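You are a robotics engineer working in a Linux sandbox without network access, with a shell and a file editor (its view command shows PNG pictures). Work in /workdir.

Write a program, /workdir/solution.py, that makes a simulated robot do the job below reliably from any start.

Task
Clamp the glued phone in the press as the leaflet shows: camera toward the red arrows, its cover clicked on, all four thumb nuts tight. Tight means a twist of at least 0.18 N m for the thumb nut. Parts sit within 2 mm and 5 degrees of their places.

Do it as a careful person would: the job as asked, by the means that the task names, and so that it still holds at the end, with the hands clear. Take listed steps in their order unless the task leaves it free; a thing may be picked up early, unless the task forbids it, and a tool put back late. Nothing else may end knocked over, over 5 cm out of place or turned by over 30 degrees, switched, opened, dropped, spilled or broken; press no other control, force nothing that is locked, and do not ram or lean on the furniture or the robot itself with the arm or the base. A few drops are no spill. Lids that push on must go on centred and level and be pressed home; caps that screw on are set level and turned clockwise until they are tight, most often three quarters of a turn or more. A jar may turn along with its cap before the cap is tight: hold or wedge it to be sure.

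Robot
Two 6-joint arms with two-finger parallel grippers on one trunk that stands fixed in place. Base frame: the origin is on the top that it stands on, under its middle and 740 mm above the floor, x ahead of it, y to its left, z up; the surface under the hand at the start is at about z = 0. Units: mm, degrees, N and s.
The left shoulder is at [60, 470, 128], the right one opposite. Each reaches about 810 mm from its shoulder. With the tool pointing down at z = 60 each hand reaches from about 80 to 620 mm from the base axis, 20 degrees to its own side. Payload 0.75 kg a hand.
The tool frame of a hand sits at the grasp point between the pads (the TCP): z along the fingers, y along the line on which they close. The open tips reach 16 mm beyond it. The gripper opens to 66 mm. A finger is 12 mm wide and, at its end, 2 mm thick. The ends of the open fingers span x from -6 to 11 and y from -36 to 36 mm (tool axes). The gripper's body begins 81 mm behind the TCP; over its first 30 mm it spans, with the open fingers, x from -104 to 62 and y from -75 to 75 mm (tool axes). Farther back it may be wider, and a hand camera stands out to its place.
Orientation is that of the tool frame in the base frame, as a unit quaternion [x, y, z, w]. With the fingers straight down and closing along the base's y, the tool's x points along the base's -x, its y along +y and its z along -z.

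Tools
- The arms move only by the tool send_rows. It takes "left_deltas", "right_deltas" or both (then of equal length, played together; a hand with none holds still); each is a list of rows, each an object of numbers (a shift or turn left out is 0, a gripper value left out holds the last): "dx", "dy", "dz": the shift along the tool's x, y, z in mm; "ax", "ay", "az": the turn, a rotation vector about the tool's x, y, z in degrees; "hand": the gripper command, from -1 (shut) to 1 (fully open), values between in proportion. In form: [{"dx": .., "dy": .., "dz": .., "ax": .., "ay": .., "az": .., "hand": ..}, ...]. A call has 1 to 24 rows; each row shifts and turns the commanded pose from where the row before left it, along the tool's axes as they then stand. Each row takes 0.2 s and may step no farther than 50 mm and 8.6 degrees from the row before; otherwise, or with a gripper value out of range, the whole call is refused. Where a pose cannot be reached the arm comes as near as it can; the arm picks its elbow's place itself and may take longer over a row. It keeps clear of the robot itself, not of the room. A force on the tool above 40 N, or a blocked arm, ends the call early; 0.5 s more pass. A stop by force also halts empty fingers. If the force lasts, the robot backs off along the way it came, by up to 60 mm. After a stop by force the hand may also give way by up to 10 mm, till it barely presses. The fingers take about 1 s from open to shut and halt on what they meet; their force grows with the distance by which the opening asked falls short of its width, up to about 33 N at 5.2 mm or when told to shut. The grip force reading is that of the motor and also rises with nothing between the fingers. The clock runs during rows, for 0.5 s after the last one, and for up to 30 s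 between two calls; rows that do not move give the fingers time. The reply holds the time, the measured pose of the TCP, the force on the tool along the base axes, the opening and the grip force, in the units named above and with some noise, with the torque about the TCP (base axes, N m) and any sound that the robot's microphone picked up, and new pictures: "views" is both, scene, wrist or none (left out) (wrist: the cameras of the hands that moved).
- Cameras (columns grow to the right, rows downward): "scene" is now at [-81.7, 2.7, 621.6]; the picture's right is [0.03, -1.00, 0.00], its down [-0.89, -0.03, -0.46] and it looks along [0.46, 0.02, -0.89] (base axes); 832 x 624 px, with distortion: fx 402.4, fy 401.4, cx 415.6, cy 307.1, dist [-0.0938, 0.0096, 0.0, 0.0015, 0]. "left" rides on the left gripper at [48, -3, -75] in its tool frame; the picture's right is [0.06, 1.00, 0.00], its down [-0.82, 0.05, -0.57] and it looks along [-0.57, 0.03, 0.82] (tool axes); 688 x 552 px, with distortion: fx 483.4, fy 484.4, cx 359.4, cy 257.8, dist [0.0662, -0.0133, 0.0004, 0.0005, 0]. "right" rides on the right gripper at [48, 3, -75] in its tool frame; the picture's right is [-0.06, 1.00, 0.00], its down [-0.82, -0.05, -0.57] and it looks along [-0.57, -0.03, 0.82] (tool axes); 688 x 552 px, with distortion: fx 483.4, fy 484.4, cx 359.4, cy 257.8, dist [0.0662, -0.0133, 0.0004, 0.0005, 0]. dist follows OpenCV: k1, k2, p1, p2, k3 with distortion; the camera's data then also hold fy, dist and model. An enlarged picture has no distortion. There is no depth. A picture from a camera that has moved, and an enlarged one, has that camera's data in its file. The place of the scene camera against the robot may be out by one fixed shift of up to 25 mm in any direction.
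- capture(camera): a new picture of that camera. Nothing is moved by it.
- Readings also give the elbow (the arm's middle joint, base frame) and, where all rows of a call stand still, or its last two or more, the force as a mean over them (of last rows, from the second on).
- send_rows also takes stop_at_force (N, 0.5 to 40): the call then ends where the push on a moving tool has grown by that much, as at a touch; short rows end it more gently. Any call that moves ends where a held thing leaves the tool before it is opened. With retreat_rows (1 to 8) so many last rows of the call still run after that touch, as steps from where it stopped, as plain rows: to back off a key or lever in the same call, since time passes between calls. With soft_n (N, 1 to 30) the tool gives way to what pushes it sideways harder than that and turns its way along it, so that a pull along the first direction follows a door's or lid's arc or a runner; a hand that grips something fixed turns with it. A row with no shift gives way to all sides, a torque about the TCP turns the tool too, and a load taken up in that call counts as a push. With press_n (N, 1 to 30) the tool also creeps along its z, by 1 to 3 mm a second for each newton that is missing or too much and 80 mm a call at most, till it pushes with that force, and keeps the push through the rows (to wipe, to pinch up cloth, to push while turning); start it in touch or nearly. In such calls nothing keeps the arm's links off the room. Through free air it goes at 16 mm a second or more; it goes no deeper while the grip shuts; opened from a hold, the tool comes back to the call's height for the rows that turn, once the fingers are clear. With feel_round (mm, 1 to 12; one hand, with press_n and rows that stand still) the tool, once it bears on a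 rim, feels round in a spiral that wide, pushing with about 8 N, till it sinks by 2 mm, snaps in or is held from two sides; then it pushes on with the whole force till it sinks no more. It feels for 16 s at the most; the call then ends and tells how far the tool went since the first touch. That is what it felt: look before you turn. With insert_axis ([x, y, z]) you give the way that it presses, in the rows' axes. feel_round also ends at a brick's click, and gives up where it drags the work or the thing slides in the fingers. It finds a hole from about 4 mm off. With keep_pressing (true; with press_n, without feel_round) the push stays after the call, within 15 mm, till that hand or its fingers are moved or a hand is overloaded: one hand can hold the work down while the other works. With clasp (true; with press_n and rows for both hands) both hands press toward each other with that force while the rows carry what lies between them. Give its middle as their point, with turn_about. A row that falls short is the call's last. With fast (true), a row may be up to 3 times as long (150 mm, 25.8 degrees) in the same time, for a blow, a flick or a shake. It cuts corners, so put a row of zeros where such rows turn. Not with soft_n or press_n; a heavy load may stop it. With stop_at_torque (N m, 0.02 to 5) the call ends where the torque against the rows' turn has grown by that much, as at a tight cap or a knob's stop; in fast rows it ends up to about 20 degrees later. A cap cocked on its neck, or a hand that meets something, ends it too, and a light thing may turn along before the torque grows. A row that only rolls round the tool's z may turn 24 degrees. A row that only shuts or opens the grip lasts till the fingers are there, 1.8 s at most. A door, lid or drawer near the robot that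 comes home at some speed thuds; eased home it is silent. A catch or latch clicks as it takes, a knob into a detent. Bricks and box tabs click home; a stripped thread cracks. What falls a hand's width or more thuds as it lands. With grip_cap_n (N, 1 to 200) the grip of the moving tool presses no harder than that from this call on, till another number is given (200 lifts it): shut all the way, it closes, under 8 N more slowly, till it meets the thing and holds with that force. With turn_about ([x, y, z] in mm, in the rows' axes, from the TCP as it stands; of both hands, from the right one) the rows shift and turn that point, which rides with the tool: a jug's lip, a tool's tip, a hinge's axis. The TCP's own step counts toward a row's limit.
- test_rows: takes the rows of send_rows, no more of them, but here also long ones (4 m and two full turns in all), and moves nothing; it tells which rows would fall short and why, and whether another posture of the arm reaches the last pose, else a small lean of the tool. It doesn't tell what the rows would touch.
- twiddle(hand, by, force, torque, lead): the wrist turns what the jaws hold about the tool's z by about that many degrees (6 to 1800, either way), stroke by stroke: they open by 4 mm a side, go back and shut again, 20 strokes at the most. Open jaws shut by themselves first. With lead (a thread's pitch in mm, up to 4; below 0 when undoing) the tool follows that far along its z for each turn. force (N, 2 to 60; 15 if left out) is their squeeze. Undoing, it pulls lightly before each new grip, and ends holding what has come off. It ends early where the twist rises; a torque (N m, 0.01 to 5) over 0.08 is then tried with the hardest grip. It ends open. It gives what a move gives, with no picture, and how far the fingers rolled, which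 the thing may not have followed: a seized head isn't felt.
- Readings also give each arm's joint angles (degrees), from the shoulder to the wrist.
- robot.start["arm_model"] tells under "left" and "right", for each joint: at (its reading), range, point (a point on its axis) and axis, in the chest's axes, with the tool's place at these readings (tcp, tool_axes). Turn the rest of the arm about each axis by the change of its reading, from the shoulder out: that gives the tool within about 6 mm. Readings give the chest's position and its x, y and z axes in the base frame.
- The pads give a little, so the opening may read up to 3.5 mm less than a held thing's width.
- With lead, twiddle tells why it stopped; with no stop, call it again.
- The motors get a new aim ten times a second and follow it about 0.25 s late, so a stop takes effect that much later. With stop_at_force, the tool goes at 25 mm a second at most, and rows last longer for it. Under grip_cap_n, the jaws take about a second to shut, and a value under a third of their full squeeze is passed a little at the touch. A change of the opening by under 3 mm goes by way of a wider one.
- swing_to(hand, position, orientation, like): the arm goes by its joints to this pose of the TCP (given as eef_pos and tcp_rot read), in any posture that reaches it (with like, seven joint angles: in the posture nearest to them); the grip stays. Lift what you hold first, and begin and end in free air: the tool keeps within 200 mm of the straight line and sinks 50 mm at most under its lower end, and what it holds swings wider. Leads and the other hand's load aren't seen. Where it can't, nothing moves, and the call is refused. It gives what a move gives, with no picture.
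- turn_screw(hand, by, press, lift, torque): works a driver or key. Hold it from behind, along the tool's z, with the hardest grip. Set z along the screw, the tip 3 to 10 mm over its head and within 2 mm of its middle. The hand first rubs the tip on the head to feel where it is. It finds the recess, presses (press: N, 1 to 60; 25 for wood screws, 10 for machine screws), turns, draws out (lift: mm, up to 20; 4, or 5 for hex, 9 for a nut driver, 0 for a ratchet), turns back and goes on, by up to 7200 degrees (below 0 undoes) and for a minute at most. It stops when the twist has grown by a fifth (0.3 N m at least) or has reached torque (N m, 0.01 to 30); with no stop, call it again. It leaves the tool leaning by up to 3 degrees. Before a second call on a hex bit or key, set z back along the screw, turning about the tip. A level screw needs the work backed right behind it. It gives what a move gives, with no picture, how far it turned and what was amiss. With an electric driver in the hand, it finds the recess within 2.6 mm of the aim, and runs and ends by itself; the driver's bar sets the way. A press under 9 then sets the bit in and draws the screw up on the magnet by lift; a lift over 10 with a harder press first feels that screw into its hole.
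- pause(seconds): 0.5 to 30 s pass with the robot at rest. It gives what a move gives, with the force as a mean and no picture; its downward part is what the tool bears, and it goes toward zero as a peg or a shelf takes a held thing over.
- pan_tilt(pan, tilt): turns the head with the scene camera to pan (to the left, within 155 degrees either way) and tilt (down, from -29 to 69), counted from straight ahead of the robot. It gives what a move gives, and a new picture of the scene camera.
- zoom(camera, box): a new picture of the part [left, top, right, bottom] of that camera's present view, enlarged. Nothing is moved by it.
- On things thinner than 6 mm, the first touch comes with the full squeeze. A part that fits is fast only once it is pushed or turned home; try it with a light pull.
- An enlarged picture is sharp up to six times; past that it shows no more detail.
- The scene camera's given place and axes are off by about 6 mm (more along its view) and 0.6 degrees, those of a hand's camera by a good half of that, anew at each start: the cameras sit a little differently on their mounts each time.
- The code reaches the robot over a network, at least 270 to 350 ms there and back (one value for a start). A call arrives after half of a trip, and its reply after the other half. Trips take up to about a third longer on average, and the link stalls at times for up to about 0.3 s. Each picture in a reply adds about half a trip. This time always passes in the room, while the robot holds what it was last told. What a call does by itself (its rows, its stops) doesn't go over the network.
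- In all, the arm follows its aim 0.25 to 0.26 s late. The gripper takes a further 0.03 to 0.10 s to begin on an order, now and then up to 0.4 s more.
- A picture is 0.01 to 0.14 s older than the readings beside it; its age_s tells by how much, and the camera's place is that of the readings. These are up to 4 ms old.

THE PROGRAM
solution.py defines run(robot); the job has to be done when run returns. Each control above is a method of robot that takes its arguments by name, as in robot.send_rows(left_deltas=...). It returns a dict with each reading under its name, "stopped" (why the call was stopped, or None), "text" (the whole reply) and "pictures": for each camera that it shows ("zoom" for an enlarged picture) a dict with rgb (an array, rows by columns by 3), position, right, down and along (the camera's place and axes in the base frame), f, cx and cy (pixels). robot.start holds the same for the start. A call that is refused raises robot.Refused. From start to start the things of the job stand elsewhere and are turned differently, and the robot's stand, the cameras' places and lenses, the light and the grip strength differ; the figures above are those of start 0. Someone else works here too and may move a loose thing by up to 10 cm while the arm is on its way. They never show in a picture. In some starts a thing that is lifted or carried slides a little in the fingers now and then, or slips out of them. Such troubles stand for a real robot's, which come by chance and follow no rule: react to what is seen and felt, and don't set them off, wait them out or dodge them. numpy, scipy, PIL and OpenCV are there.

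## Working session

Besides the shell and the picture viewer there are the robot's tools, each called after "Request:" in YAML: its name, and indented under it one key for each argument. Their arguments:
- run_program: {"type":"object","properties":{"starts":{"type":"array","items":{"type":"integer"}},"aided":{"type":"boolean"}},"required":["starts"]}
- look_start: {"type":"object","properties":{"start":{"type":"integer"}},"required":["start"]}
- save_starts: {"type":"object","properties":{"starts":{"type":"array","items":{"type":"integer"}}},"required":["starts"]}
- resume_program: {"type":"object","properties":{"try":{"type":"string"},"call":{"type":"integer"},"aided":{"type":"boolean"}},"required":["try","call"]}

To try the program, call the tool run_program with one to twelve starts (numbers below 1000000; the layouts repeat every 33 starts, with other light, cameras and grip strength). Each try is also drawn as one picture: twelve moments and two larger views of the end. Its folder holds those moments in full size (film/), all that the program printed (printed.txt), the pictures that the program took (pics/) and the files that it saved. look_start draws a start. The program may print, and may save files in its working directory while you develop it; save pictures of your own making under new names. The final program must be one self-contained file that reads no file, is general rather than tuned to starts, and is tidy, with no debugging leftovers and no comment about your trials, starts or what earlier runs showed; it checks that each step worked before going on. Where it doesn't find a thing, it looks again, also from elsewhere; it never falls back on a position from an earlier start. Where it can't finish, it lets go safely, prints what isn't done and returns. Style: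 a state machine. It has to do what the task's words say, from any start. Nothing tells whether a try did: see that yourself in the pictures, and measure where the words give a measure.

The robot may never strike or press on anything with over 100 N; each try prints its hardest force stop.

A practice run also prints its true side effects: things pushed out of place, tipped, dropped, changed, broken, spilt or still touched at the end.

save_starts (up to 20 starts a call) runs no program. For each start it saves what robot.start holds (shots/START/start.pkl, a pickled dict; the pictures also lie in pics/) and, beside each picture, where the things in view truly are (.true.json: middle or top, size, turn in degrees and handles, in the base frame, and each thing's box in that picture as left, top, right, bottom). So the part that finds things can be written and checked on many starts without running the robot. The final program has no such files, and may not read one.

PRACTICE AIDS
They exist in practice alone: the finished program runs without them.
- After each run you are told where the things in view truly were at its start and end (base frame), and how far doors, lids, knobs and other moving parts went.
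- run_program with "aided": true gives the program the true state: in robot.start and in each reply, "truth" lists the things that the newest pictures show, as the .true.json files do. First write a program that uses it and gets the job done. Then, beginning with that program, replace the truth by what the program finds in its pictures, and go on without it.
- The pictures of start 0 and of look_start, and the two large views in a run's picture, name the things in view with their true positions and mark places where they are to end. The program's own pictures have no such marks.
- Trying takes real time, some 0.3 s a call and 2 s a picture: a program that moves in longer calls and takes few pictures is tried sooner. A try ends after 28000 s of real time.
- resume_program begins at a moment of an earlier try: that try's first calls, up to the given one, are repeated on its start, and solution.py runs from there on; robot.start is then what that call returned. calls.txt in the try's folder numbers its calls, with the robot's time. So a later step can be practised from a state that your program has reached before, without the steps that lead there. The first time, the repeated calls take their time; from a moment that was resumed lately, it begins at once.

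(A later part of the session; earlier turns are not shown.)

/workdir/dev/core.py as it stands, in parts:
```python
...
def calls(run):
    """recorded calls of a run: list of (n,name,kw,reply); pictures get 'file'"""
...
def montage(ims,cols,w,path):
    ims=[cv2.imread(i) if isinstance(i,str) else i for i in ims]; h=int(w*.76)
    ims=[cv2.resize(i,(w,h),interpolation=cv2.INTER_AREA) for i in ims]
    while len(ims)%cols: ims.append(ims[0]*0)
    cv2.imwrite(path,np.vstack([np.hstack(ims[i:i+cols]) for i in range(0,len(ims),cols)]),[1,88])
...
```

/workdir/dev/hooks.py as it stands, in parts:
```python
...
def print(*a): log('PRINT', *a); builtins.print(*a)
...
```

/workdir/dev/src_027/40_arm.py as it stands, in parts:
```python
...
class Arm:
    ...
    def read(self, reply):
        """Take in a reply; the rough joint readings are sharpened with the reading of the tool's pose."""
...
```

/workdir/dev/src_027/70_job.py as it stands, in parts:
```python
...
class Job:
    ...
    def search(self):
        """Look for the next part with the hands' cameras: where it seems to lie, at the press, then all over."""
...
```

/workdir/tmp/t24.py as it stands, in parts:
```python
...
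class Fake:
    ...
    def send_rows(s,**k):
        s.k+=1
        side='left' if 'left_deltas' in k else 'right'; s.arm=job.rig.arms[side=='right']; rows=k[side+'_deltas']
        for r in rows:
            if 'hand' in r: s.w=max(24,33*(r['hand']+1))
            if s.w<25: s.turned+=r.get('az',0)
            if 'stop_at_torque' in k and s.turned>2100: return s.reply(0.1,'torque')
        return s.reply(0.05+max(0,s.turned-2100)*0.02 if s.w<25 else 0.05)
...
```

View /workdir/tmp/m.jpg

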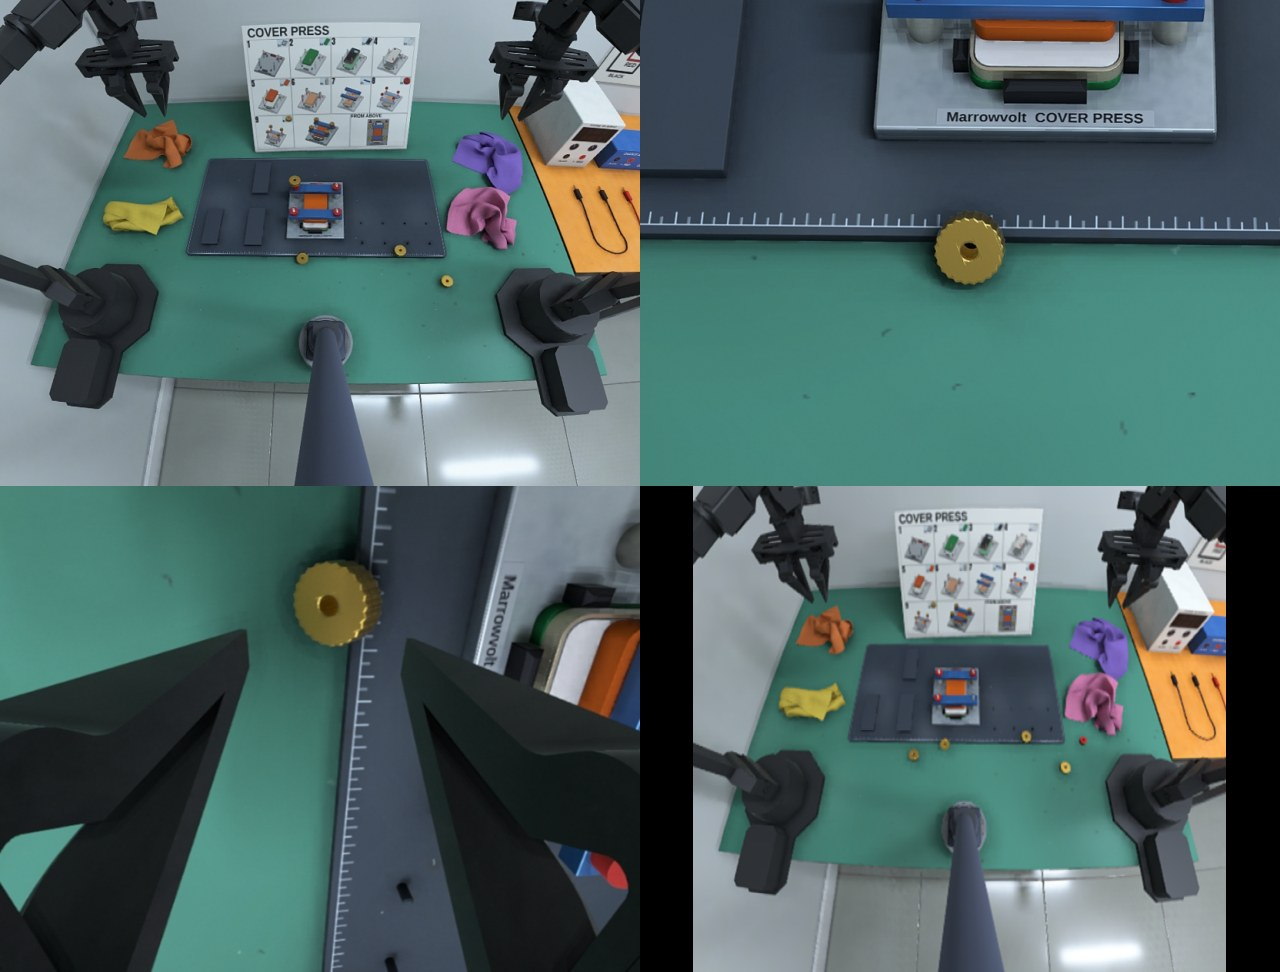

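View /workdir/runs/027_start86/film.png

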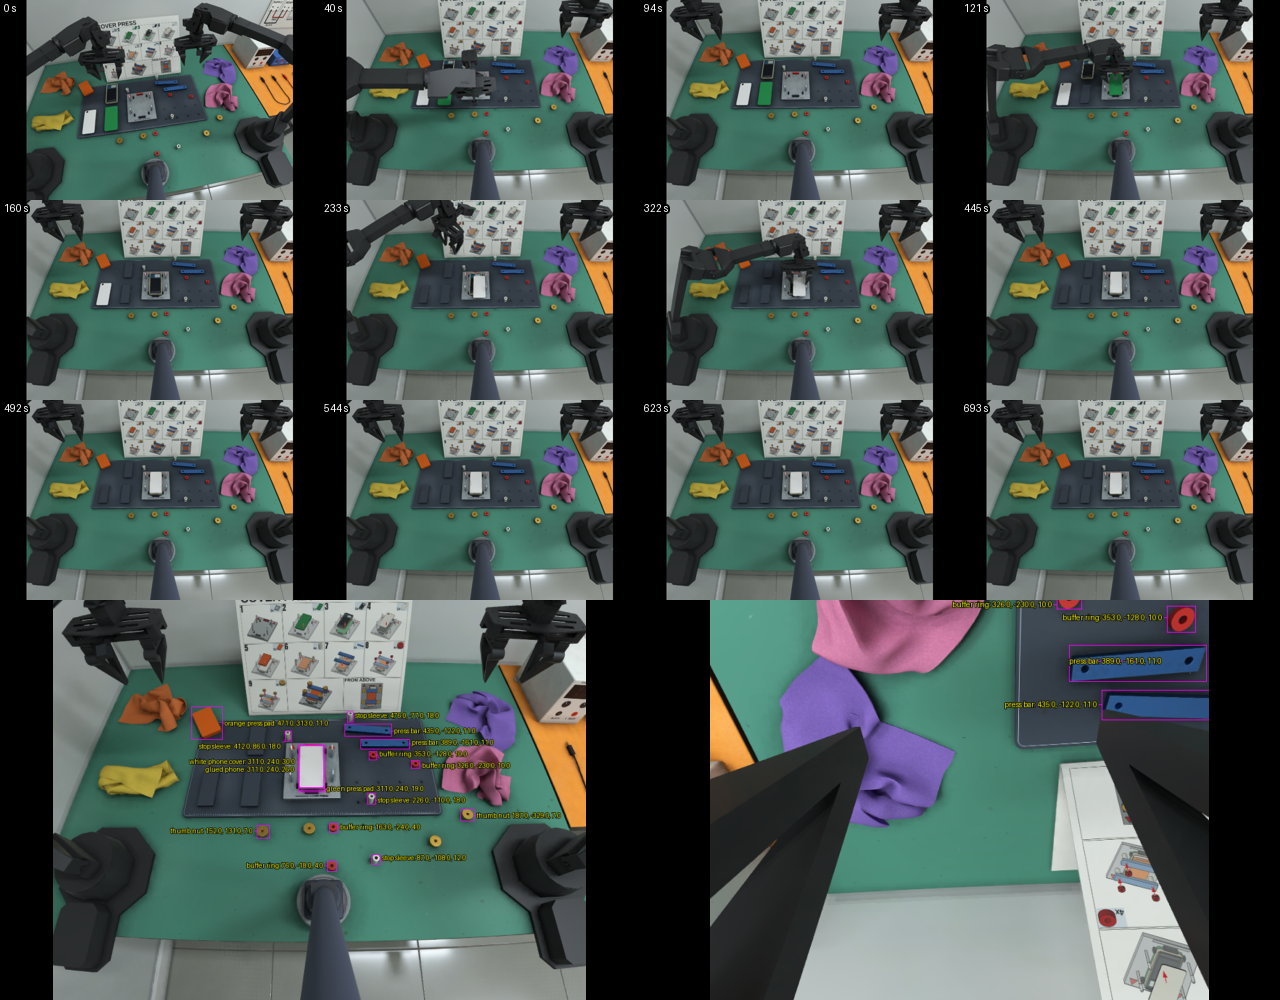

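```bash
cd /workdir && ls runs/027_start86/pics | grep png | sed -n '38,90p' | tr '\n' ' '; sed -n '84,135p' runs/027_start86/calls.txt | tr '\n' ';'
```

```text
102_left.png 106_zoom.png 107_zoom.png 109_scene.png 110_zoom.png 112_left.png 125_zoom.png 126_scene.png 127_zoom.png 129_left.png 141_zoom.png 142_scene.png 144_left.png 145_zoom.png 146_zoom.png 148_left.png 149_zoom.png 150_zoom.png 152_zoom.png 154_left.png 155_zoom.png 156_zoom.png 157_zoom.png 159_left.png 160_zoom.png 161_zoom.png 162_zoom.png 164_zoom.png 166_left.png 167_zoom.png 168_zoom.png 172_left.png 173_zoom.png 175_left.png 176_zoom.png 181_right.png 182_zoom.png 187_right.png 188_zoom.png 190_right.png 191_zoom.png 192_zoom.png 194_right.png 195_zoom.png 198_right.png 199_zoom.png 200_zoom.png 201_zoom.png 202_zoom.png 204_zoom.png 205_scene.png 206_zoom.png 208_left.png 84 153.1 s send_rows;85 154.8 s send_rows;86 158.4 s send_rows;87 158.7 s zoom;88 159.4 s zoom;89 160.1 s capture;90 161.0 s zoom;91 164.1 s send_rows;92 164.4 s capture;93 166.2 s send_rows;94 168.1 s send_rows;95 169.8 s send_rows;96 171.5 s send_rows;97 174.8 s send_rows;98 176.6 s send_rows;99 178.4 s send_rows;100 179.9 s send_rows;101 181.0 s swing_to;102 183.7 s send_rows;103 184.0 s zoom;104 184.8 s capture;105 185.6 s zoom;106 190.0 s send_rows;107 190.3 s capture;108 192.2 s send_rows;109 193.9 s send_rows;110 195.7 s send_rows;111 197.3 s send_rows;112 199.0 s send_rows;113 200.9 s send_rows;114 202.7 s send_rows;115 204.5 s send_rows;116 208.2 s send_rows;117 208.6 s zoom;118 209.3 s capture;119 213.2 s send_rows;120 213.5 s capture;121 214.3 s zoom;122 215.6 s zoom;123 218.1 s send_rows;124 218.5 s capture;125 219.2 s zoom;126 220.5 s zoom;127 221.1 s zoom;128 224.7 s send_rows;129 225.0 s capture;130 225.8 s zoom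;131 227.0 s zoom;132 227.7 s zoom;133 230.4 s send_rows;134 230.7 s capture;135 231.4 s zoom;
```

```bash
cd /workdir && python3 - <<'E'
exec(open('/workdir/dev/core.py').read())
P=lambda n:glob.glob(f'runs/027_start86/pics/{n}_*.png')[0]
L=sorted(glob.glob('runs/027_start86/pics/*_zoom.png'),key=lambda p:int(os.path.basename(p).split('_')[0]))
montage([P(110),P(112),P(125),P(129),P(141),P(204),P(208),L[-12],L[-1]],3,500,'tmp/m.jpg')
E
```

```text
(no output)
```

View /workdir/tmp/m.jpg

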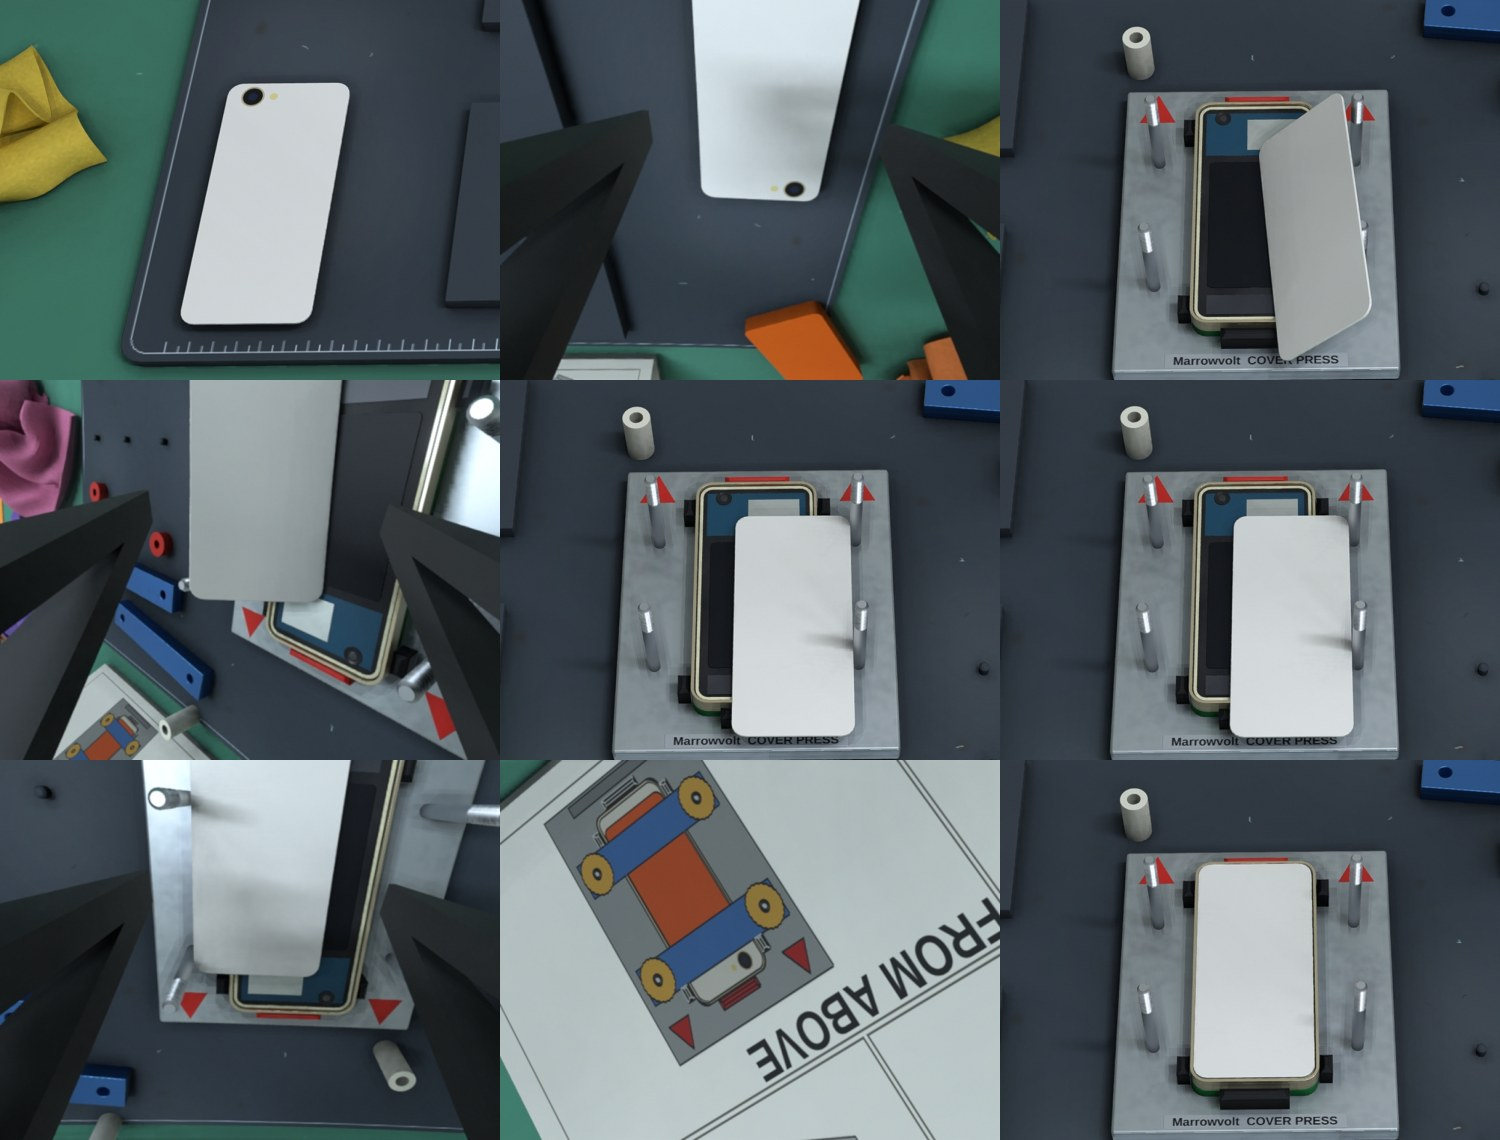

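```bash
cd /workdir && python3 - <<'E'
import glob,re
n=0
for f in sorted(glob.glob('runs/02[0-6]*/log.txt')):
    n+=1; last=''
    for l in open(f):
        if '] ==' in l: last=l.strip()
        if 'STOPPED' in l and 'left the tool' in l:
            print(f.split('/')[1], re.search(r'row \d+',l).group(0), l.split(']')[0], '|', last[:120])
print(n)
E
grep -h "look_in_hand True" runs/02[2-6]*/log.txt | python3 -c "
import sys,re,numpy as np
R=[]
for l in sys.stdin:
    m=re.search(r'look_in_hand True \[([^\]]*)\] w ([\d.]+)',l); v=np.array(m.group(1).split(),float); w=float(m.group(2))
    if np.abs(v[:3]).max()>4 or np.abs(v[3:5]).max()>5: print(l[:150].strip())
" | head -40
```

```text
020_start0 row 11 [393 793s | [374 718s] == tighten nut left from [109.43   3.62   6.52] t0 to [276.76  18.91  65.80] lean 0 cost 0.2 seat
020_start10 row 15 [107 209s | [106 205s] == insert cover left from [257.18 268.65  15.13] t0 to [303.78  24.08  29.50] lean 0 cost 1.0 seat
020_start12 row 8 [437 833s | [428 817s] == insert nut left from [106.85 -27.74   6.49] t0 to [278.98 122.79  65.80] lean 0 cost 0.1 seat
021_start18 row 9 [99 198s | [98 196s] == insert cover left from [257.47 268.98  14.96] t0 to [305.51  24.80  29.50] lean 0 cost 1.6 seat
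021_start24 row 10 [77 157s | [76 154s] == insert phone left from [411.82 172.10  17.38] t0 to [315.93  29.02  26.00] lean 0 cost 1.1 seat
021_start28 row 8 [442 895s | [441 893s] == insert nut right from [ 336.29 -226.90   12.96] t0 to [340.97 -22.49  65.80] lean 0 cost 0.6 seat
021_start4 row 11 [100 204s | [99 200s] == insert cover left from [261.77 219.45  15.46] t0 to [309.17 -25.16  29.50] lean 0 cost 1.9 seat
021_start4 row 11 [115 232s | [114 229s] == insert cover left from [263.11 205.96  16.15] t0 to [309.17 -25.16  29.50] lean 0 cost 5.5 seat
022_start0 row 8 [668 1438s | [658 1416s] == tighten
022_start18 row 5 [984 1996s | [968 1965s] == tighten
022_start18 row 7 [1046 2120s | [1030 2087s] == tighten
022_start29 row 16 [98 194s | [97 190s] == insert cover left from [263.88 268.48  15.32] t0 to [311.05  24.04  30.50] lean 0 cost 1.1 seat
025_start29 row 5 [439 846s | [438 844s] == insert nut left from [446.98  53.06  13.24] t0 to [276.50  72.15  66.00] lean 12 cost 1.6 seat
026_start39 row 10 [99 196s | [98 194s] == insert cover left from [256.98 317.36  15.01] t0 to [305.22  73.03  30.50] lean 12 cost 2.1 seat
026_start39 row 8 [117 232s | [116 229s] == insert cover left from [279.94 200.13  15.32] t0 to [305.22  73.03  30.50] lean 0 cost 1.9 seat
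026_start48 row 8 [395 750s | [394 747s] == set_down nut right from [ 485.66 -219.21    7.89] t6 to [150.00   0.00   7.00] lean 0 cost 2.4 relay
46
[123 240s]    look_in_hand True [-0.64 -0.09  5.50 -0.04  0.08  0.01] w 52.8 est [317.40  29.40  43.61] TRUE [311.0, 25.0, 44.0] yaw -90.0 tilt 1
[130 249s]    look_in_hand True [-0.45 -0.09  5.47 -0.15  0.02  0.01] w 52.8 est [315.95  28.53  35.21] TRUE [310.0, 25.0, 36.0] yaw -90.0 tilt 1
[388 734s]    look_in_hand True [ 2.35 -0.12 -4.10  0.02 -0.89  0.26] w 24.2 est [347.27  68.15  91.93] TRUE [275.0, 73.0, 72.0] yaw -152.0 tilt 0
[454 862s]    look_in_hand True [ -1.66  -0.18   6.65  -1.24 -34.30   0.59] w 24.4 est [149.80   0.51  19.43] TRUE [149.0, 0.0, 23.0] yaw -161.0 tilt
[82 158s]    look_in_hand True [-0.12 -0.03  4.43  0.07 -0.00  0.01] w 58.7 est [319.53  26.69  41.17] TRUE [311.0, 25.0, 41.0] yaw -90.0 tilt 1
[89 169s]    look_in_hand True [-0.16 -0.03  4.43  0.12 -0.65  0.02] w 58.7 est [318.72  26.56  25.79] TRUE [310.0, 25.0, 26.0] yaw -90.0 tilt 0
[251 499s]    look_in_hand True [ 1.53  0.17 -4.76  0.24  0.16 -0.64] w 21.1 est [344.15  21.09  87.09] TRUE [345.0, 20.0, 88.0] yaw -89.0 tilt 1
[253 501s]    look_in_hand True [ 1.54  0.17 -4.76  0.26  0.17 -0.64] w 21.1 est [343.79  24.04  83.18] TRUE [344.0, 23.0, 84.0] yaw -90.0 tilt 1
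[260 512s]    look_in_hand True [ 1.49  0.18 -4.76  0.21 -0.04 -0.64] w 21.1 est [344.32  25.62  48.17] TRUE [345.0, 24.0, 48.0] yaw -90.0 tilt 0
[335 641s]    look_in_hand True [  0.13  -0.16  -0.27 -14.13   1.72   1.89] w 18.9 est [343.07 -25.75  85.33] TRUE [347.0, -25.0, 86.0] yaw 76.0 tilt
[337 644s]    look_in_hand True [  0.20  -0.11  -0.33 -15.46  -0.26   1.60] w 18.9 est [342.94 -24.66  85.50] TRUE [346.0, -24.0, 86.0] yaw 76.0 tilt
[339 646s]    look_in_hand True [  0.22  -0.11  -0.37 -15.61  -0.32   1.71] w 18.9 est [341.74 -23.46  84.49] TRUE [345.0, -23.0, 85.0] yaw 76.0 tilt
[378 724s]    look_in_hand True [ 1.11 -0.25  0.17  0.07  6.35 -0.30] w 16.7 est [150.70   3.82  24.80] TRUE [151.0, 4.0, 25.0] yaw -142.0 tilt 5
[334 609s]    look_in_hand True [ 0.86  0.18 -2.53 -7.47  4.30  0.68] w 17.5 est [159.32   8.08  26.06] TRUE [157.0, 5.0, 28.0] yaw -127.0 tilt 8
[363 663s]    look_in_hand True [-0.63 -0.08 -1.46 -1.14  5.24  0.51] w 16.6 est [349.75  77.83  86.58] TRUE [347.0, 74.0, 87.0] yaw -142.0 tilt 1
[199 383s]    look_in_hand True [ 0.16 -0.01 -4.46 -0.07  1.87 -0.16] w 12.5 est [348.66  73.07  92.49] TRUE [342.0, 72.0, 93.0] yaw -107.0 tilt 0
[502 1000s]    look_in_hand True [-1.17  0.13  5.47 -0.48 21.86 -0.89] w 23.4 est [152.47  37.44  22.09] TRUE [149.0, 42.0, 25.0] yaw -67.0 tilt 1
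[601 1196s]    look_in_hand True [-3.04 -0.04  5.13  0.18  7.21  1.42] w 23.3 est [119.22  -9.61  20.63] TRUE [118.0, -7.0, 23.0] yaw 173.0 tilt 1
[264 520s]    look_in_hand True [ 0.76 -0.21 -4.30  0.24  1.40  0.17] w 20.9 est [274.47  23.15  87.11] TRUE [273.0, 23.0, 87.0] yaw -90.0 tilt 1
[274 541s]    look_in_hand True [ 0.85 -0.16 -4.42  0.27  1.22 -0.01] w 20.9 est [276.20  24.32  45.00] TRUE [275.0, 25.0, 46.0] yaw -90.0 tilt 1
[503 1060s]    look_in_hand True [ 0.79 -0.21 -5.62 -0.52  0.23  0.24] w 23.1 est [119.75  50.68  32.27] TRUE [119.0, 52.0, 32.0] yaw 135.0 tilt 90
[280 506s]    look_in_hand True [-1.35  0.21  3.14 -0.27  6.20 -0.14] w 21.1 est [277.31  26.60  82.95] TRUE [274.0, 25.0, 83.0] yaw -90.0 tilt 6
[282 508s]    look_in_hand True [-1.39  0.20  3.17 -0.02  6.23 -0.16] w 21.1 est [276.70  25.23  86.89] TRUE [273.0, 23.0, 88.0] yaw -90.0 tilt 1
[288 517s]    look_in_hand True [-1.26  0.19  3.08  0.28  5.92 -0.18] w 21.1 est [278.50  26.18  46.65] TRUE [275.0, 25.0, 48.0] yaw -90.0 tilt 1
[444 834s]    look_in_hand True [-4.52  0.17  4.17  0.01  0.29  0.21] w 23.0 est [116.42 -10.45  23.86] TRUE [116.0, -12.0, 27.0] yaw -157.0 tilt 177
[531 1028s]    look_in_hand True [ 1.40  0.16 -4.15 -0.87 -0.35  0.09] w 22.8 est [149.82 -39.28  31.18] TRUE [148.0, -40.0, 30.0] yaw 45.0 tilt 90
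[181 338s]    look_in_hand True [ 0.47  0.25 -5.05  0.42  0.08 -0.09] w 12.5 est [351.47  69.14  96.00] TRUE [346.0, 74.0, 96.0] yaw -33.0 tilt 1
```

```bash
cd /workdir && python3 - <<'E'
import glob,re
for f in sorted(glob.glob('runs/02[2-6]*/log.txt')):
    on=False; out=[]
    for l in open(f):
        if '] ==' in l: on=' cover ' in l and ('fetch' in l or 'insert' in l or 'lay_on' in l)
        if not on: continue
        if '== fetch' in l: out.append('|F z%s lean%s'%(re.search(r'from \[[^\]]* ([\d.]+)\]',l).group(1),re.search(r'lean (\d+)',l).group(1)))
        if ' edge [' in l and out and not any(o.startswith('w') for o in out[-1:]) and (out[-1][:2] in('|F','e ')): out.append('e '+' '.join(re.search(r'edge \[([^\]]*)\]',l).group(1).split()[:3]))
        m=re.search(r'set_opening 0 -> ([\d.]+)',l)
        if m: out.append('w'+m.group(1))
        m=re.search(r'look_in_hand (\w+) \[([^\]]*)\] w ([\d.]+)',l)
        if m: v=m.group(2).split(); out.append(f'h(z{v[2]} r{v[3]} p{v[4]} w{m.group(3)})')
        if 'STOPPED' in l: out.append('DROP '+l.split(']')[0])
    if out: print(f.split('/')[1],' '.join(out))
E
```

```text
022_start0 |F z15.40 lean12 e 1.10 -0.98 1.55 e 0.51 -0.50 1.61 e 0.33 0.54 -1.88 e -0.23 -0.95 -1.20 e 0.04 -0.48 -0.80 w54.2 h(z1.63 r-0.38 p1.17 w54.2)
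022_start18 |F z14.99 lean0 e -0.10 0.63 0.05 w54.4 h(z-0.13 r0.24 p-0.24 w54.4)
022_start24 |F z15.21 lean0 e 2.05 -1.60 2.17 e 0.58 -0.90 2.42 e -0.86 1.22 -1.14 e -0.56 0.96 -0.62 w54.2 h(z0.13 r1.19 p-0.09 w54.2)
022_start29 |F z15.32 lean0 e -0.20 0.35 0.26 w54.3 DROP [98 194s |F z32.84 lean0 e 0.63 -0.11 -2.02 e 0.61 -0.08 -2.03 e 0.44 0.01 -1.90 w54.4 h(z1.91 r0.86 p-0.15 w54.3)
022_start3 |F z15.67 lean0 e 0.29 -0.69 1.39 e 0.24 0.74 0.07 w54.0 h(z-0.22 r-0.06 p0.05 w54.0)
022_start30 |F z15.03 lean0 e 0.97 -0.54 1.98 e -0.99 1.03 -0.32 e 0.48 -0.34 1.00 w54.3 h(z-0.75 r-0.20 p-0.20 w54.3)
022_start4 |F z15.46 lean0 e -0.01 -0.07 0.92 e -0.41 0.36 -0.97 e -0.09 0.06 -0.54 w54.3 h(z0.23 r0.30 p0.05 w54.3)
022_start9 |F z15.15 lean0 e 0.93 -0.42 1.03 e 0.41 0.76 -0.12 w54.2 h(z0.00 r0.28 p0.52 w54.2)
025_start13 |F z15.10 lean0 e 0.33 0.19 -0.70 w54.1 |F z1.22 lean0 e 0.54 0.57 -2.46 e 0.52 0.62 -2.40 e 0.54 0.47 -2.38 w54.4 h(z1.58 r1.62 p0.07 w54.4) h(z1.58 r1.68 p0.07 w54.4) h(z1.58 r1.67 p0.06 w54.4)
025_start14 |F z15.45 lean0 e 1.42 -0.58 1.13 e 1.16 -0.25 1.37 e 1.32 0.24 -0.25 e 0.41 -0.14 0.41 w54.1 h(z-0.08 r-0.62 p0.75 w54.1) h(z-0.12 r-0.65 p0.87 w54.1)
025_start16 |F z15.15 lean0 e 1.82 -1.30 2.18 e -0.17 -0.65 3.11 e -0.15 1.01 0.08 w54.4 h(z0.06 r-0.29 p0.02 w54.4) h(z0.08 r-0.30 p0.02 w54.4)
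025_start17 |F z15.24 lean0 e -1.19 0.39 -1.13 e 0.19 -0.37 0.16 w54.2 h(z0.01 r0.86 p-0.22 w54.2) h(z-0.02 r0.90 p-0.22 w54.2)
025_start18 |F z15.02 lean0 e 0.80 0.00 1.54 e 0.22 0.79 -0.59 w54.7 h(z0.83 r-0.20 p0.08 w54.7) h(z0.80 r-0.20 p0.04 w54.7)
025_start20 |F z15.18 lean0 e 2.09 -1.54 1.63 e -0.79 -0.09 1.95 e -0.44 0.86 -1.86 e 0.18 0.34 -0.88 w54.1 h(z1.04 r-0.39 p0.02 w54.1) h(z1.01 r-0.41 p-0.08 w54.1)
025_start22 |F z15.13 lean0 e -0.91 0.23 -1.78 e 0.01 -0.33 -0.69 w54.4 h(z0.34 r-0.15 p-0.25 w54.4) h(z0.31 r-0.17 p-0.28 w54.4)
025_start25 |F z15.39 lean0 e -0.20 0.14 -0.65 w54.2 h(z0.42 r0.46 p-0.12 w54.2) h(z0.40 r0.47 p-0.09 w54.2)
025_start29 |F z15.32 lean0 e -0.38 -0.09 -0.50 w54.3 h(z0.03 r0.00 p0.26 w54.3) h(z0.00 r-0.00 p0.23 w54.3)
025_start3 |F z15.56 lean0 e -0.30 0.77 0.26 w54.2 h(z-0.41 r-0.33 p0.23 w54.2) h(z-0.42 r-0.34 p0.27 w54.2)
025_start30 |F z14.98 lean0 e -0.21 0.43 -0.52 w54.1 h(z0.69 r0.50 p0.08 w54.1) h(z0.63 r0.55 p0.04 w54.1)
025_start8 |F z15.14 lean0 e -0.61 0.29 0.38 w54.3 |F z0.84 lean0 e 0.43 0.74 -2.24 e 0.44 0.78 -2.11 e 0.37 0.74 -2.09 w54.3 h(z2.31 r-0.07 p0.06 w54.3) h(z2.28 r-0.09 p-0.03 w54.3)
026_start34 |F z15.01 lean0 e -0.54 0.78 -0.37 w54.2 h(z0.45 r0.61 p0.11 w54.2) h(z0.45 r0.63 p0.11 w54.2)
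026_start35 |F z15.22 lean0 e 0.51 0.04 1.96 e 0.20 0.11 0.25 w54.4 h(z-0.14 r1.12 p0.28 w54.4) h(z-0.18 r1.12 p0.32 w54.4)
026_start39 |F z15.01 lean12 e -0.28 -0.37 -0.51 w54.3 DROP [99 196s |F z15.32 lean0 e -1.51 0.47 -2.45 e -1.58 0.50 -2.51 e -1.58 0.50 -2.51 w54.4 DROP [117 232s |F z15.04 lean12 e -0.28 0.99 -1.85 e -0.30 0.96 -1.72 e -0.24 0.92 -1.69 w54.4 h(z2.58 r0.54 p1.03 w54.4) h(z2.60 r0.56 p1.05 w54.4) h(z2.56 r0.54 p1.03 w54.4)
026_start40 |F z15.08 lean0 e 0.95 -1.31 1.74 e -0.09 -0.55 2.06 e -0.21 0.75 0.75 w54.2 h(z-0.39 r0.85 p0.11 w54.2) h(z-0.41 r0.87 p0.11 w54.2)
026_start42 |F z15.21 lean0 e 2.25 -2.09 1.84 e -0.28 -0.10 -0.69 w54.1 h(z0.41 r-1.04 p0.38 w54.1) h(z0.40 r-1.07 p0.38 w54.1)
026_start44 |F z14.87 lean0 e 0.20 0.51 -0.42 w54.2 h(z0.19 r0.51 p-0.18 w54.2) h(z0.14 r0.54 p-0.27 w54.2)
026_start48 |F z14.87 lean0 e -0.09 0.39 -0.77 w54.3 h(z0.73 r-0.98 p-0.00 w54.3) h(z0.69 r-1.02 p-0.10 w54.3)
026_start52 |F z15.14 lean0 e 0.13 0.06 1.26 e -0.64 0.85 -1.48 e 0.09 -0.09 0.44 w53.7 h(z0.13 r0.44 p-0.37 w53.7) h(z0.11 r0.44 p-0.41 w53.7)
026_start54 |F z14.76 lean0 e 0.10 0.36 -0.25 w54.4 h(z3.50 r0.52 p0.39 w54.2) h(z3.41 r0.56 p0.39 w54.2)
026_start56 |F z15.16 lean0 e -0.07 0.28 -0.55 w54.0 h(z0.32 r-1.51 p-0.12 w54.0) h(z0.31 r-1.54 p-0.10 w54.0) h(z0.31 r-1.54 p-0.10 w54.1)
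026_start59 |F z15.12 lean0 e -0.13 -0.16 -0.68 w54.3 h(z0.56 r-0.76 p0.08 w54.3) h(z0.55 r-0.79 p0.08 w54.3)
026_start60 |F z14.85 lean0 e -0.93 0.33 2.10 e -1.49 1.71 -0.66 e -1.02 0.59 0.77 w54.1 h(z-1.12 r1.35 p-0.07 w54.1) h(z-1.15 r1.36 p-0.04 w54.1)
```

```bash
cd /workdir && python3 - <<'E'
import glob,re,collections
N=collections.Counter(); S=collections.defaultdict(list)
for f in sorted(glob.glob('runs/02[0-6]*/log.txt')):
    kind=None
    for l in open(f):
        m=re.search(r'== fetch (.*?) (left|right) from .* t(\d+) to .* lean (\d+)',l)
        if m: kind=m.group(1); t=int(m.group(3)); lean=int(m.group(4)); e=0; first=True; closed=False; continue
        if kind is None: continue
        m=re.search(r' edge \[([^\]]*)\]',l)
        if m and not closed: e=float(m.group(1).split()[2])
        if 'set_opening 0' in l: closed=True
        m=re.search(r'look_in_hand (\w+) \[([^\]]*)\] w ([\d.]+)',l)
        if m and t<3 and lean<20:
            v=[float(x) for x in m.group(2).split()]
            if first:
                N[kind]+=1; d=v[2]+e
                if d>2.2: S[kind].append((f.split('/')[1],l.split()[0],round(d,1),v[0],v[4]))
            elif v[2]-last>2: S[kind].append((f.split('/')[1],l.split()[0],'later',round(v[2]-last,1)))
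            first=False; last=v[2]
for k in N: print(k,N[k],S[k])
E
grep -n "look_in_hand" runs/026_start54/log.txt | cut -c1-150 | head -50
```

```text
green pad 44 []
phone 44 [('025_start16', '[82', 4.2, -0.12, -0.0)]
cover 44 [('026_start54', '[100', 3.2, -0.36, 0.39)]
sleeve 178 []
bar 75 [('026_start56', '[280', 3.2, -1.35, 6.2)]
ring 169 [('025_start18', '[274', 2.9, -1.39, 0.96)]
nut 151 [('021_start28', '[501', 2.3, -2.06, -4.14), ('022_start30', '[488', 3.5, -2.68, 0.28)]
orange pad 29 []
16:[59 121s]      fit look_in_hand 0.94 [-0.23 -0.01  0.14 -0.01  0.10  0.00]
17:[59 121s]    look_in_hand True [-0.71 -0.01 -0.80 -0.35  0.12  0.10] w 57.9 est [311.47  74.99  41.70] TRUE [310.0, 76.0, 42.0] yaw -90.0 tilt 0
28:[65 130s]      fit look_in_hand 0.88 [ 0.08 -0.03 -0.02 -0.15  0.32 -0.15]
29:[65 130s]    look_in_hand True [-0.63 -0.04 -0.82 -0.50  0.44 -0.05] w 57.9 est [311.49  73.75  19.30] TRUE [310.0, 75.0, 20.0] yaw -90.0 tilt 1
46:[80 157s]      fit look_in_hand 0.90 [-0.24 -0.06  0.28  0.06  0.07 -0.00]
47:[80 157s]    look_in_hand True [-0.04 -0.06 -0.89  0.17 -0.09 -0.06] w 58.6 est [311.38  75.03  43.72] TRUE [310.0, 76.0, 43.0] yaw -90.0 tilt 0
56:[85 164s]      fit look_in_hand 0.96 [ 0.02 -0.00 -0.03 -0.04 -0.20  0.00]
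57:[85 164s]    look_in_hand True [-0.02 -0.06 -0.92  0.13 -0.28 -0.06] w 58.6 est [311.35  73.84  26.10] TRUE [310.0, 75.0, 26.0] yaw -90.0 tilt 0
74:[100 192s]      fit look_in_hand 0.98 [-0.47  0.18  4.03  0.36  0.10 -0.20]
75:[100 192s]    look_in_hand True [-0.36  0.18  3.50  0.52  0.39  0.00] w 54.2 est [313.37  75.04  39.44] TRUE [312.0, 76.0, 39.0] yaw -90.0 tilt 1
82:[103 195s]      fit look_in_hand 0.96 [ 0.02 -0.04 -0.09  0.04 -0.00 -0.04]
83:[103 195s]    look_in_hand True [-0.34  0.15  3.41  0.56  0.39 -0.03] w 54.2 est [311.36  74.23  37.48] TRUE [311.0, 76.0, 37.0] yaw -90.0 tilt 1
106:[125 242s]      fit look_in_hand 0.99 [-0.01 -0.04  0.21 -0.04 -0.15 -0.04]
107:[125 242s]    look_in_hand True [-0.17 -0.04  0.08  0.24 -0.12  0.11] w 52.9 est [312.00  74.92  47.83] TRUE [310.0, 76.0, 48.0] yaw 90.0 tilt 0
113:[127 245s]      fit look_in_hand 1.00 [ 0.09  0.00 -0.03  0.00 -0.06 -0.01]
114:[127 245s]    look_in_hand True [-0.08 -0.04  0.06  0.24 -0.17  0.10] w 52.9 est [311.92  74.12  41.77] TRUE [310.0, 76.0, 42.0] yaw 90.0 tilt 0
144:[153 287s]      fit look_in_hand 0.86 [-0.08 -0.03 -0.19  0.82  0.31 -0.25]
145:[153 287s]    look_in_hand True [ 0.74 -0.03 -0.28  0.53 -0.08 -0.24] w 12.2 est [277.27 120.91  95.38] TRUE [276.0, 122.0, 96.0] yaw 103.0 tilt 1
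172:[174 327s]      fit look_in_hand 1.00 [ 0.17 -0.12  0.05 -0.05  0.39  0.20]
173:[174 327s]    look_in_hand True [-0.20 -0.12 -1.04 -0.15  0.50  0.26] w 12.5 est [161.36  -0.74  33.97] TRUE [160.0, 0.0, 34.0] yaw 3.0 tilt 0
188:[194 363s]      fit look_in_hand 0.94 [ 0.07  0.01 -0.22  0.55  0.66 -0.21]
189:[194 363s]    look_in_hand True [ 0.14  0.01 -1.33  0.29  0.57 -0.10] w 12.7 est [346.11 121.55  96.89] TRUE [344.0, 123.0, 97.0] yaw 4.0 tilt 0
216:[215 402s]      fit look_in_hand 0.90 [ 0.09 -0.12 -0.39 -0.15  0.29  0.12]
217:[215 402s]    look_in_hand True [ 0.11 -0.12  0.09 -0.18  1.17  0.39] w 12.2 est [346.67  25.26  93.58] TRUE [345.0, 26.0, 94.0] yaw 138.0 tilt 0
242:[235 443s]      fit look_in_hand 0.96 [-0.17 -0.16 -0.19 -0.10 -0.04  0.37]
243:[235 443s]    look_in_hand True [ 0.42 -0.16  0.78 -0.20  0.16  0.23] w 12.3 est [160.25   0.10  31.58] TRUE [159.0, 1.0, 33.0] yaw -133.0 tilt 0
255:[251 474s]      fit look_in_hand 0.73 [ 0.10  0.06  2.24 -0.05  0.43  0.45]
256:[251 474s]      fit look_in_hand 0.73 [ 0.10  0.06  2.24 -0.06  0.43  0.75]
257:[251 474s]      fit look_in_hand 0.32 [-6.58  2.53 -8.80  0.09 -2.03 -0.46]
258:[251 474s]      fit look_in_hand 0.64 [-1.63  0.57  4.19  9.25  0.94  2.82]
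259:[251 474s]    look_in_hand True [ 0.20  0.06  2.16 -0.13  0.33  0.52] w 12.1 est [275.60  25.50  92.15] TRUE [274.0, 27.0, 93.0] yaw -68.0 tilt 0
285:[272 516s]      fit look_in_hand 0.91 [ 0.46 -0.08  1.29 -0.57  1.86  0.15]
286:[272 516s]    look_in_hand True [-0.08 -0.08 -0.29 -0.58  1.84  0.33] w 21.2 est [345.77  74.12  83.21] TRUE [344.0, 75.0, 84.0] yaw 90.0 tilt 2
289:[274 518s]      fit look_in_hand 0.94 [ 0.05  0.04 -0.16 -0.51  0.04  0.21]
290:[274 518s]    look_in_hand True [-0.02 -0.05 -0.45 -1.09  1.87  0.54] w 21.2 est [347.15  73.21  87.17] TRUE [346.0, 74.0, 87.0] yaw 90.0 tilt 1
299:[278 525s]      fit look_in_hand 0.85 [ 0.01 -0.00  0.02 -0.06 -0.04  0.08]
300:[278 525s]    look_in_hand True [-0.02 -0.05 -0.43 -1.15  1.83  0.62] w 21.2 est [346.27  73.13  48.05] TRUE [345.0, 74.0, 48.0] yaw 90.0 tilt 1
320:[294 557s]      fit look_in_hand 0.99 [ 0.41 -0.10  0.06 -0.17 -0.08  0.06]
321:[294 557s]    look_in_hand True [ 0.16 -0.10 -0.37 -0.42  0.24  0.15] w 21.2 est [277.03  72.75  82.88] TRUE [276.0, 73.0, 84.0] yaw 90.0 tilt 1
332:[300 566s]      fit look_in_hand 0.93 [ 0.05  0.01  0.01 -0.05 -0.03  0.01]
333:[300 566s]    look_in_hand True [ 0.21 -0.09 -0.36 -0.47  0.21  0.16] w 21.2 est [276.92  73.77  47.15] TRUE [275.0, 75.0, 48.0] yaw 90.0 tilt 1
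352:[316 596s]      fit look_in_hand 0.70 [ 0.38  0.03 -0.48 -1.15 -0.38 -0.15]
353:[316 596s]      fit look_in_hand 0.71 [ 0.38  0.03 -0.48 -1.15 -0.40 -0.25]
354:[316 596s]      fit look_in_hand 0.64 [ 0.50  0.13 -0.75 -5.57 -2.17  0.97]
355:[316 596s]      fit look_in_hand 0.71 [ 0.46  0.02 -0.68  4.75  3.90  0.41]
356:[316 596s]    look_in_hand True [-0.30  0.03 -0.89 -1.18 -0.17 -0.27] w 17.7 est [275.55 122.04  86.36] TRUE [274.0, 123.0, 87.0] yaw -94.0 tilt 2
382:[339 641s]      fit look_in_hand 0.68 [ 0.04  0.03  1.09 -1.18 -0.28  0.22]
383:[339 641s]      fit look_in_hand 0.68 [ 0.04  0.03  1.09 -1.18 -0.30  0.32]
384:[339 641s]      fit look_in_hand 0.69 [  0.06   0.04   1.04   2.07 -10.43   0.17]
385:[339 641s]      fit look_in_hand 0.72 [  1.79  -0.40  -2.27  -1.17 -16.02  -2.47]
```

```bash
cd /workdir && python3 - <<'E'
exec(open('/workdir/dev/core.py').read())
for run in sorted(glob.glob('runs/0*')):
    if not os.path.exists(run+'/calls.pkl'): continue
    k=0
    for n,name,kw,r in calls(run):
        if isinstance(r,dict) and 'out of reach' in r.get('text',''):
            side='left' if 'left_deltas' in kw or kw.get('hand')=='left' else 'right'
            k+=1
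            if k>3: continue
            R=Rotation.from_quat(r[side+'_tcp_rot']).as_matrix()
            print(run[5:],n,name,side,len(kw.get(side+'_deltas',[])),r[side+'_eef_pos'],'z',R[:,2],'y',R[:,1],r[side+'_joint angles'],'\n     ',[l[:330] for l in r['text'].split('\n') if 'reach' in l])
E
```

```text
022_start30 459 send_rows right 20 [142.7, -2.8, 91.3] z [-0.15 -0.52 -0.84] y [-0.97  0.23  0.03] [78.9, 56.2, 0.0, 31.2, 3.1, 125.2, 2.5] 
      ['right hand out of reach, approached as far as the arm can: row 3 (row 3: joint 5 at its end (1 is at the shoulder); short by 21.0 mm and 0.0 degrees)']
022_start30 461 send_rows right 4 [142.6, -3.3, 120.8] z [-0.14 -0.48 -0.87] y [-0.97  0.23  0.03] [78.9, 52.5, 0.0, 31.8, 3.2, 125.5, 2.5] 
      ['right hand out of reach, approached as far as the arm can: row 2 (row 2: joint 5 at its end (1 is at the shoulder); short by 8.0 mm and 0.0 degrees)']
022_start30 463 send_rows right 4 [142.0, -4.9, 130.2] z [-0.14 -0.47 -0.87] y [-0.97  0.23  0.03] [78.9, 51.1, 0.0, 32.4, 3.3, 125.5, 2.5] 
      ['right hand out of reach, approached as far as the arm can: row 2 (row 2: joint 5 at its end (1 is at the shoulder); short by 8.0 mm and 0.0 degrees)']
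026_start34 899 send_rows right 5 [319.6, -41.3, 164.3] z [-0.03  0.05 -1.00] y [-0.80  0.59  0.05] [57.6, 28.3, 0.0, 61.7, 3.0, 88.1, 4.2] 
      ['right hand out of reach, approached as far as the arm can: row 2 (row 2: the arm would meet the other arm; short by 9.0 mm and 0.0 degrees)']
026_start40 770 send_rows right 5 [336.0, -50.6, 160.4] z [ 0.04 -0.04 -1.00] y [-0.79  0.61 -0.06] [57.9, 30.9, 0.0, 58.2, -3.2, 91.8, 5.8] 
      ['right hand out of reach, approached as far as the arm can: row 2 (row 2: the arm would meet the other arm; short by 14.0 mm and 1.0 degrees)']
026_start42 758 send_rows right 12 [359.3, -53.0, 163.2] z [ 0.08  0.03 -1.00] y [-0.78  0.63 -0.04] [55.4, 29.6, 0.0, 59.9, -2.7, 86.8, 4.3] 
      ['right hand out of reach, approached as far as the arm can: row 10 (row 10: the arm would meet the other arm; short by 12.0 mm and 2.0 degrees)']
026_start42 770 send_rows right 5 [321.6, -35.3, 162.5] z [ 0.06  0.03 -1.00] y [-0.80  0.60 -0.03] [59.8, 28.7, 0.0, 61.5, -2.1, 86.7, 6.9] 
      ['right hand out of reach, approached as far as the arm can: row 2 (row 2: the arm would meet the other arm; short by 16.0 mm and 1.0 degrees)']
026_start44 803 send_rows right 8 [382.0, -86.5, 209.0] z [ 0.09  0.15 -0.98] y [-0.71  0.71  0.04] [49.3, 21.9, 0.0, 64.1, 1.6, 84.1, 4.3] 
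      ['right hand out of reach, approached as far as the arm can: row 4 (row 4: the arm would meet the other arm; short by 23.0 mm and 2.0 degrees)']
026_start48 727 send_rows right 12 [364.3, -54.7, 153.6] z [ 0.07 -0.01 -1.00] y [-0.77  0.63 -0.07] [55.3, 31.8, 0.0, 58.0, -4.0, 88.5, 4.3] 
      ['right hand out of reach, approached as far as the arm can: row 11 (row 11: the arm would meet the other arm; short by 15.0 mm and 3.0 degrees)']
026_start48 740 send_rows right 6 [324.3, -35.9, 158.0] z [ 0.08  0.01 -1.00] y [-0.79  0.61 -0.06] [60.1, 29.5, 0.0, 61.0, -3.7, 87.1, 7.8] 
      ['right hand out of reach, approached as far as the arm can: row 2 (row 2: the arm would meet the other arm; short by 10.0 mm and 0.0 degrees)']
026_start56 940 send_rows right 12 [361.1, -64.0, 161.2] z [ 0.03 -0.00 -1.00] y [-0.78  0.62 -0.02] [54.0, 30.2, 0.0, 59.1, -1.4, 89.8, 2.4] 
      ['right hand out of reach, approached as far as the arm can: row 9 (row 9: the arm would meet the other arm; short by 4.0 mm and 1.0 degrees)']
026_start59 830 send_rows right 6 [334.6, -41.0, 169.2] z [ 0.06  0.00 -1.00] y [-0.83  0.55 -0.05] [58.6, 30.3, 0.0, 57.6, -3.0, 90.2, 2.1] 
      ['right hand out of reach, approached as far as the arm can: row 2 (row 2: the arm would meet the other arm; short by 4.0 mm and 0.0 degrees)']
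026_start60 835 send_rows right 5 [321.3, -45.3, 165.3] z [-0.01  0.06 -1.00] y [-0.80  0.59  0.05] [57.4, 27.1, 0.0, 63.5, 2.5, 86.8, 3.7] 
      ['right hand out of reach, approached as far as the arm can: row 2 (row 2: the arm would meet the other arm; short by 6.0 mm and 0.0 degrees)']
```

```bash
cd /workdir && cat > solution.py <<'E'
import numpy as np
from scipy.spatial.transform import Rotation
def run(robot):
    def say(tag, r):
        print(tag, r.get('left_eef_pos'), r.get('left_tcp_rot'), r.get('left_joint angles'), r.get('left_wrist_force'), r.get('stopped'), [l[:300] for l in r.get('text','').split('\n') if 'reach' in l])
    say('start', robot.start)
    say('zero', robot.send_rows(left_deltas=[{'hand': 0.1}]))
    say('up', robot.send_rows(left_deltas=[{'dz': -10}] * 2))
    say('zero', robot.send_rows(left_deltas=[{'hand': 0.1}]))
    say('up', robot.send_rows(left_deltas=[{'dz': -10}] * 4))
E
echo ok
```

```text
ok
```

Request:
resume_program:
  try: "027_start65"
  call: 438
  aided: true

```text
start 65: the program ran to its end; ended at 790 s after 4 calls; force stops 0; side effects: none; picture: runs/028_start65/film.png
truly, at the start (base frame, mm): green press pad middle [263.0, 167.0, 17.0], turned -90.0 degrees; glued phone middle [407.0, 167.0, 18.0], turned -90.0 degrees; orange press pad middle [401.0, 307.0, 11.0], turned 7.0 degrees; press bar middle [465.0, 42.0, 11.0], turned 92.0 degrees; press bar middle [411.0, -147.0, 11.0], turned 56.0 degrees; stop sleeve middle [475.0, -289.0, 12.0], turned 66.0 degrees; buffer ring middle [109.0, -133.0, 4.0], turned 165.0 degrees; stop sleeve middle [153.0, -18.0, 12.0], turned 35.0 degrees; buffer ring middle [152.0, -58.0, 4.0], turned -150.0 degrees; stop sleeve middle [103.0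, -183.0, 12.0], turned 122.0 degrees; buffer ring middle [198.0, -326.0, 4.0], turned -4.0 degrees; stop sleeve middle [174.0, -121.0, 12.0], turned -7.0 degrees; buffer ring middle [111.0, 115.0, 4.0], turned 69.0 degrees; white phone cover middle [263.0, 270.0, 15.0], turned -90.0 degrees; thumb nut middle [156.0, 133.0, 7.0], turned -92.0 degrees; thumb nut middle [200.0, -165.0, 13.0], turned 174.0 degrees
truly, at the end (base frame, mm): green press pad middle [310.0, 25.0, 19.0], turned -90.0 degrees; glued phone middle [310.0, 24.0, 26.0], turned -90.0 degrees; orange press pad middle [310.0, 25.0, 35.0], turned 90.0 degrees; press bar middle [345.0, 25.0, 46.0], turned 90.0 degrees; press bar middle [275.0, 25.0, 46.0], turned 90.0 degrees; stop sleeve middle [275.0, -23.0, 28.0], turned 114.0 degrees; buffer ring middle [345.0, -23.0, 55.0], turned 155.0 degrees; stop sleeve middle [345.0, 73.0, 28.0], turned 37.0 degrees; buffer ring middle [275.0, 72.0, 55.0], turned -129.0 degrees; stop sleeve middle [345.0, -23.0, 28.0], turned -112.0 degrees; buffer ring middle [275.0, -24.0, 55.0], turned -97.0 degrees; stop sleeve middle [275.0, 73.0, 28.0], turned -159.0 degrees; buffer ring middle [345.0, 73.0, 55.0], turned 73.0 degrees; white phone cover middle [310.0, 24.0, 30.0], turned -90.0 degrees; thumb nut middle [345.0, 73.0, 72.0], turned -88.0 degrees; thumb nut middle [200.0, -165.0, 13.0], turned 174.0 degrees
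start [152.1, 37.1, 32.0] [0.643, 0.685, 0.217, 0.266] [94.9, 26.9, 0.0, 101.0, -46.5, 62.6, 34.7] [-0.8, -15.1, -4.9] None []
zero [152.1, 37.2, 32.1] [0.643, 0.685, 0.217, 0.266] [94.9, 26.8, 0.0, 101.0, -46.5, 62.6, 34.7] [-1.5, -13.8, -5.8] None []
up [152.0, 37.3, 32.3] [0.643, 0.685, 0.217, 0.266] [94.9, 26.8, 0.0, 101.0, -46.5, 62.6, 34.7] [-0.6, -12.0, -6.4] None ["left hand out of reach, approached as far as the arm can: row 1 (row 1: the arm would meet the robot's body; short by 10.0 mm and 0.0 degrees)"]
zero [151.9, 37.3, 32.4] [0.643, 0.685, 0.217, 0.266] [94.9, 26.8, 0.0, 101.0, -46.5, 62.6, 34.7] [0.4, -11.7, -5.6] None []
up [152.0, 37.4, 32.6] [0.643, 0.685, 0.217, 0.266] [94.9, 26.7, 0.0, 101.1, -46.5, 62.6, 34.7] [-0.2, -11.9, -6.2] None ["left hand out of reach, approached as far as the arm can: row 1 (row 1: the arm would meet the robot's body; short by 10.0 mm and 0.0 degrees)"]
```

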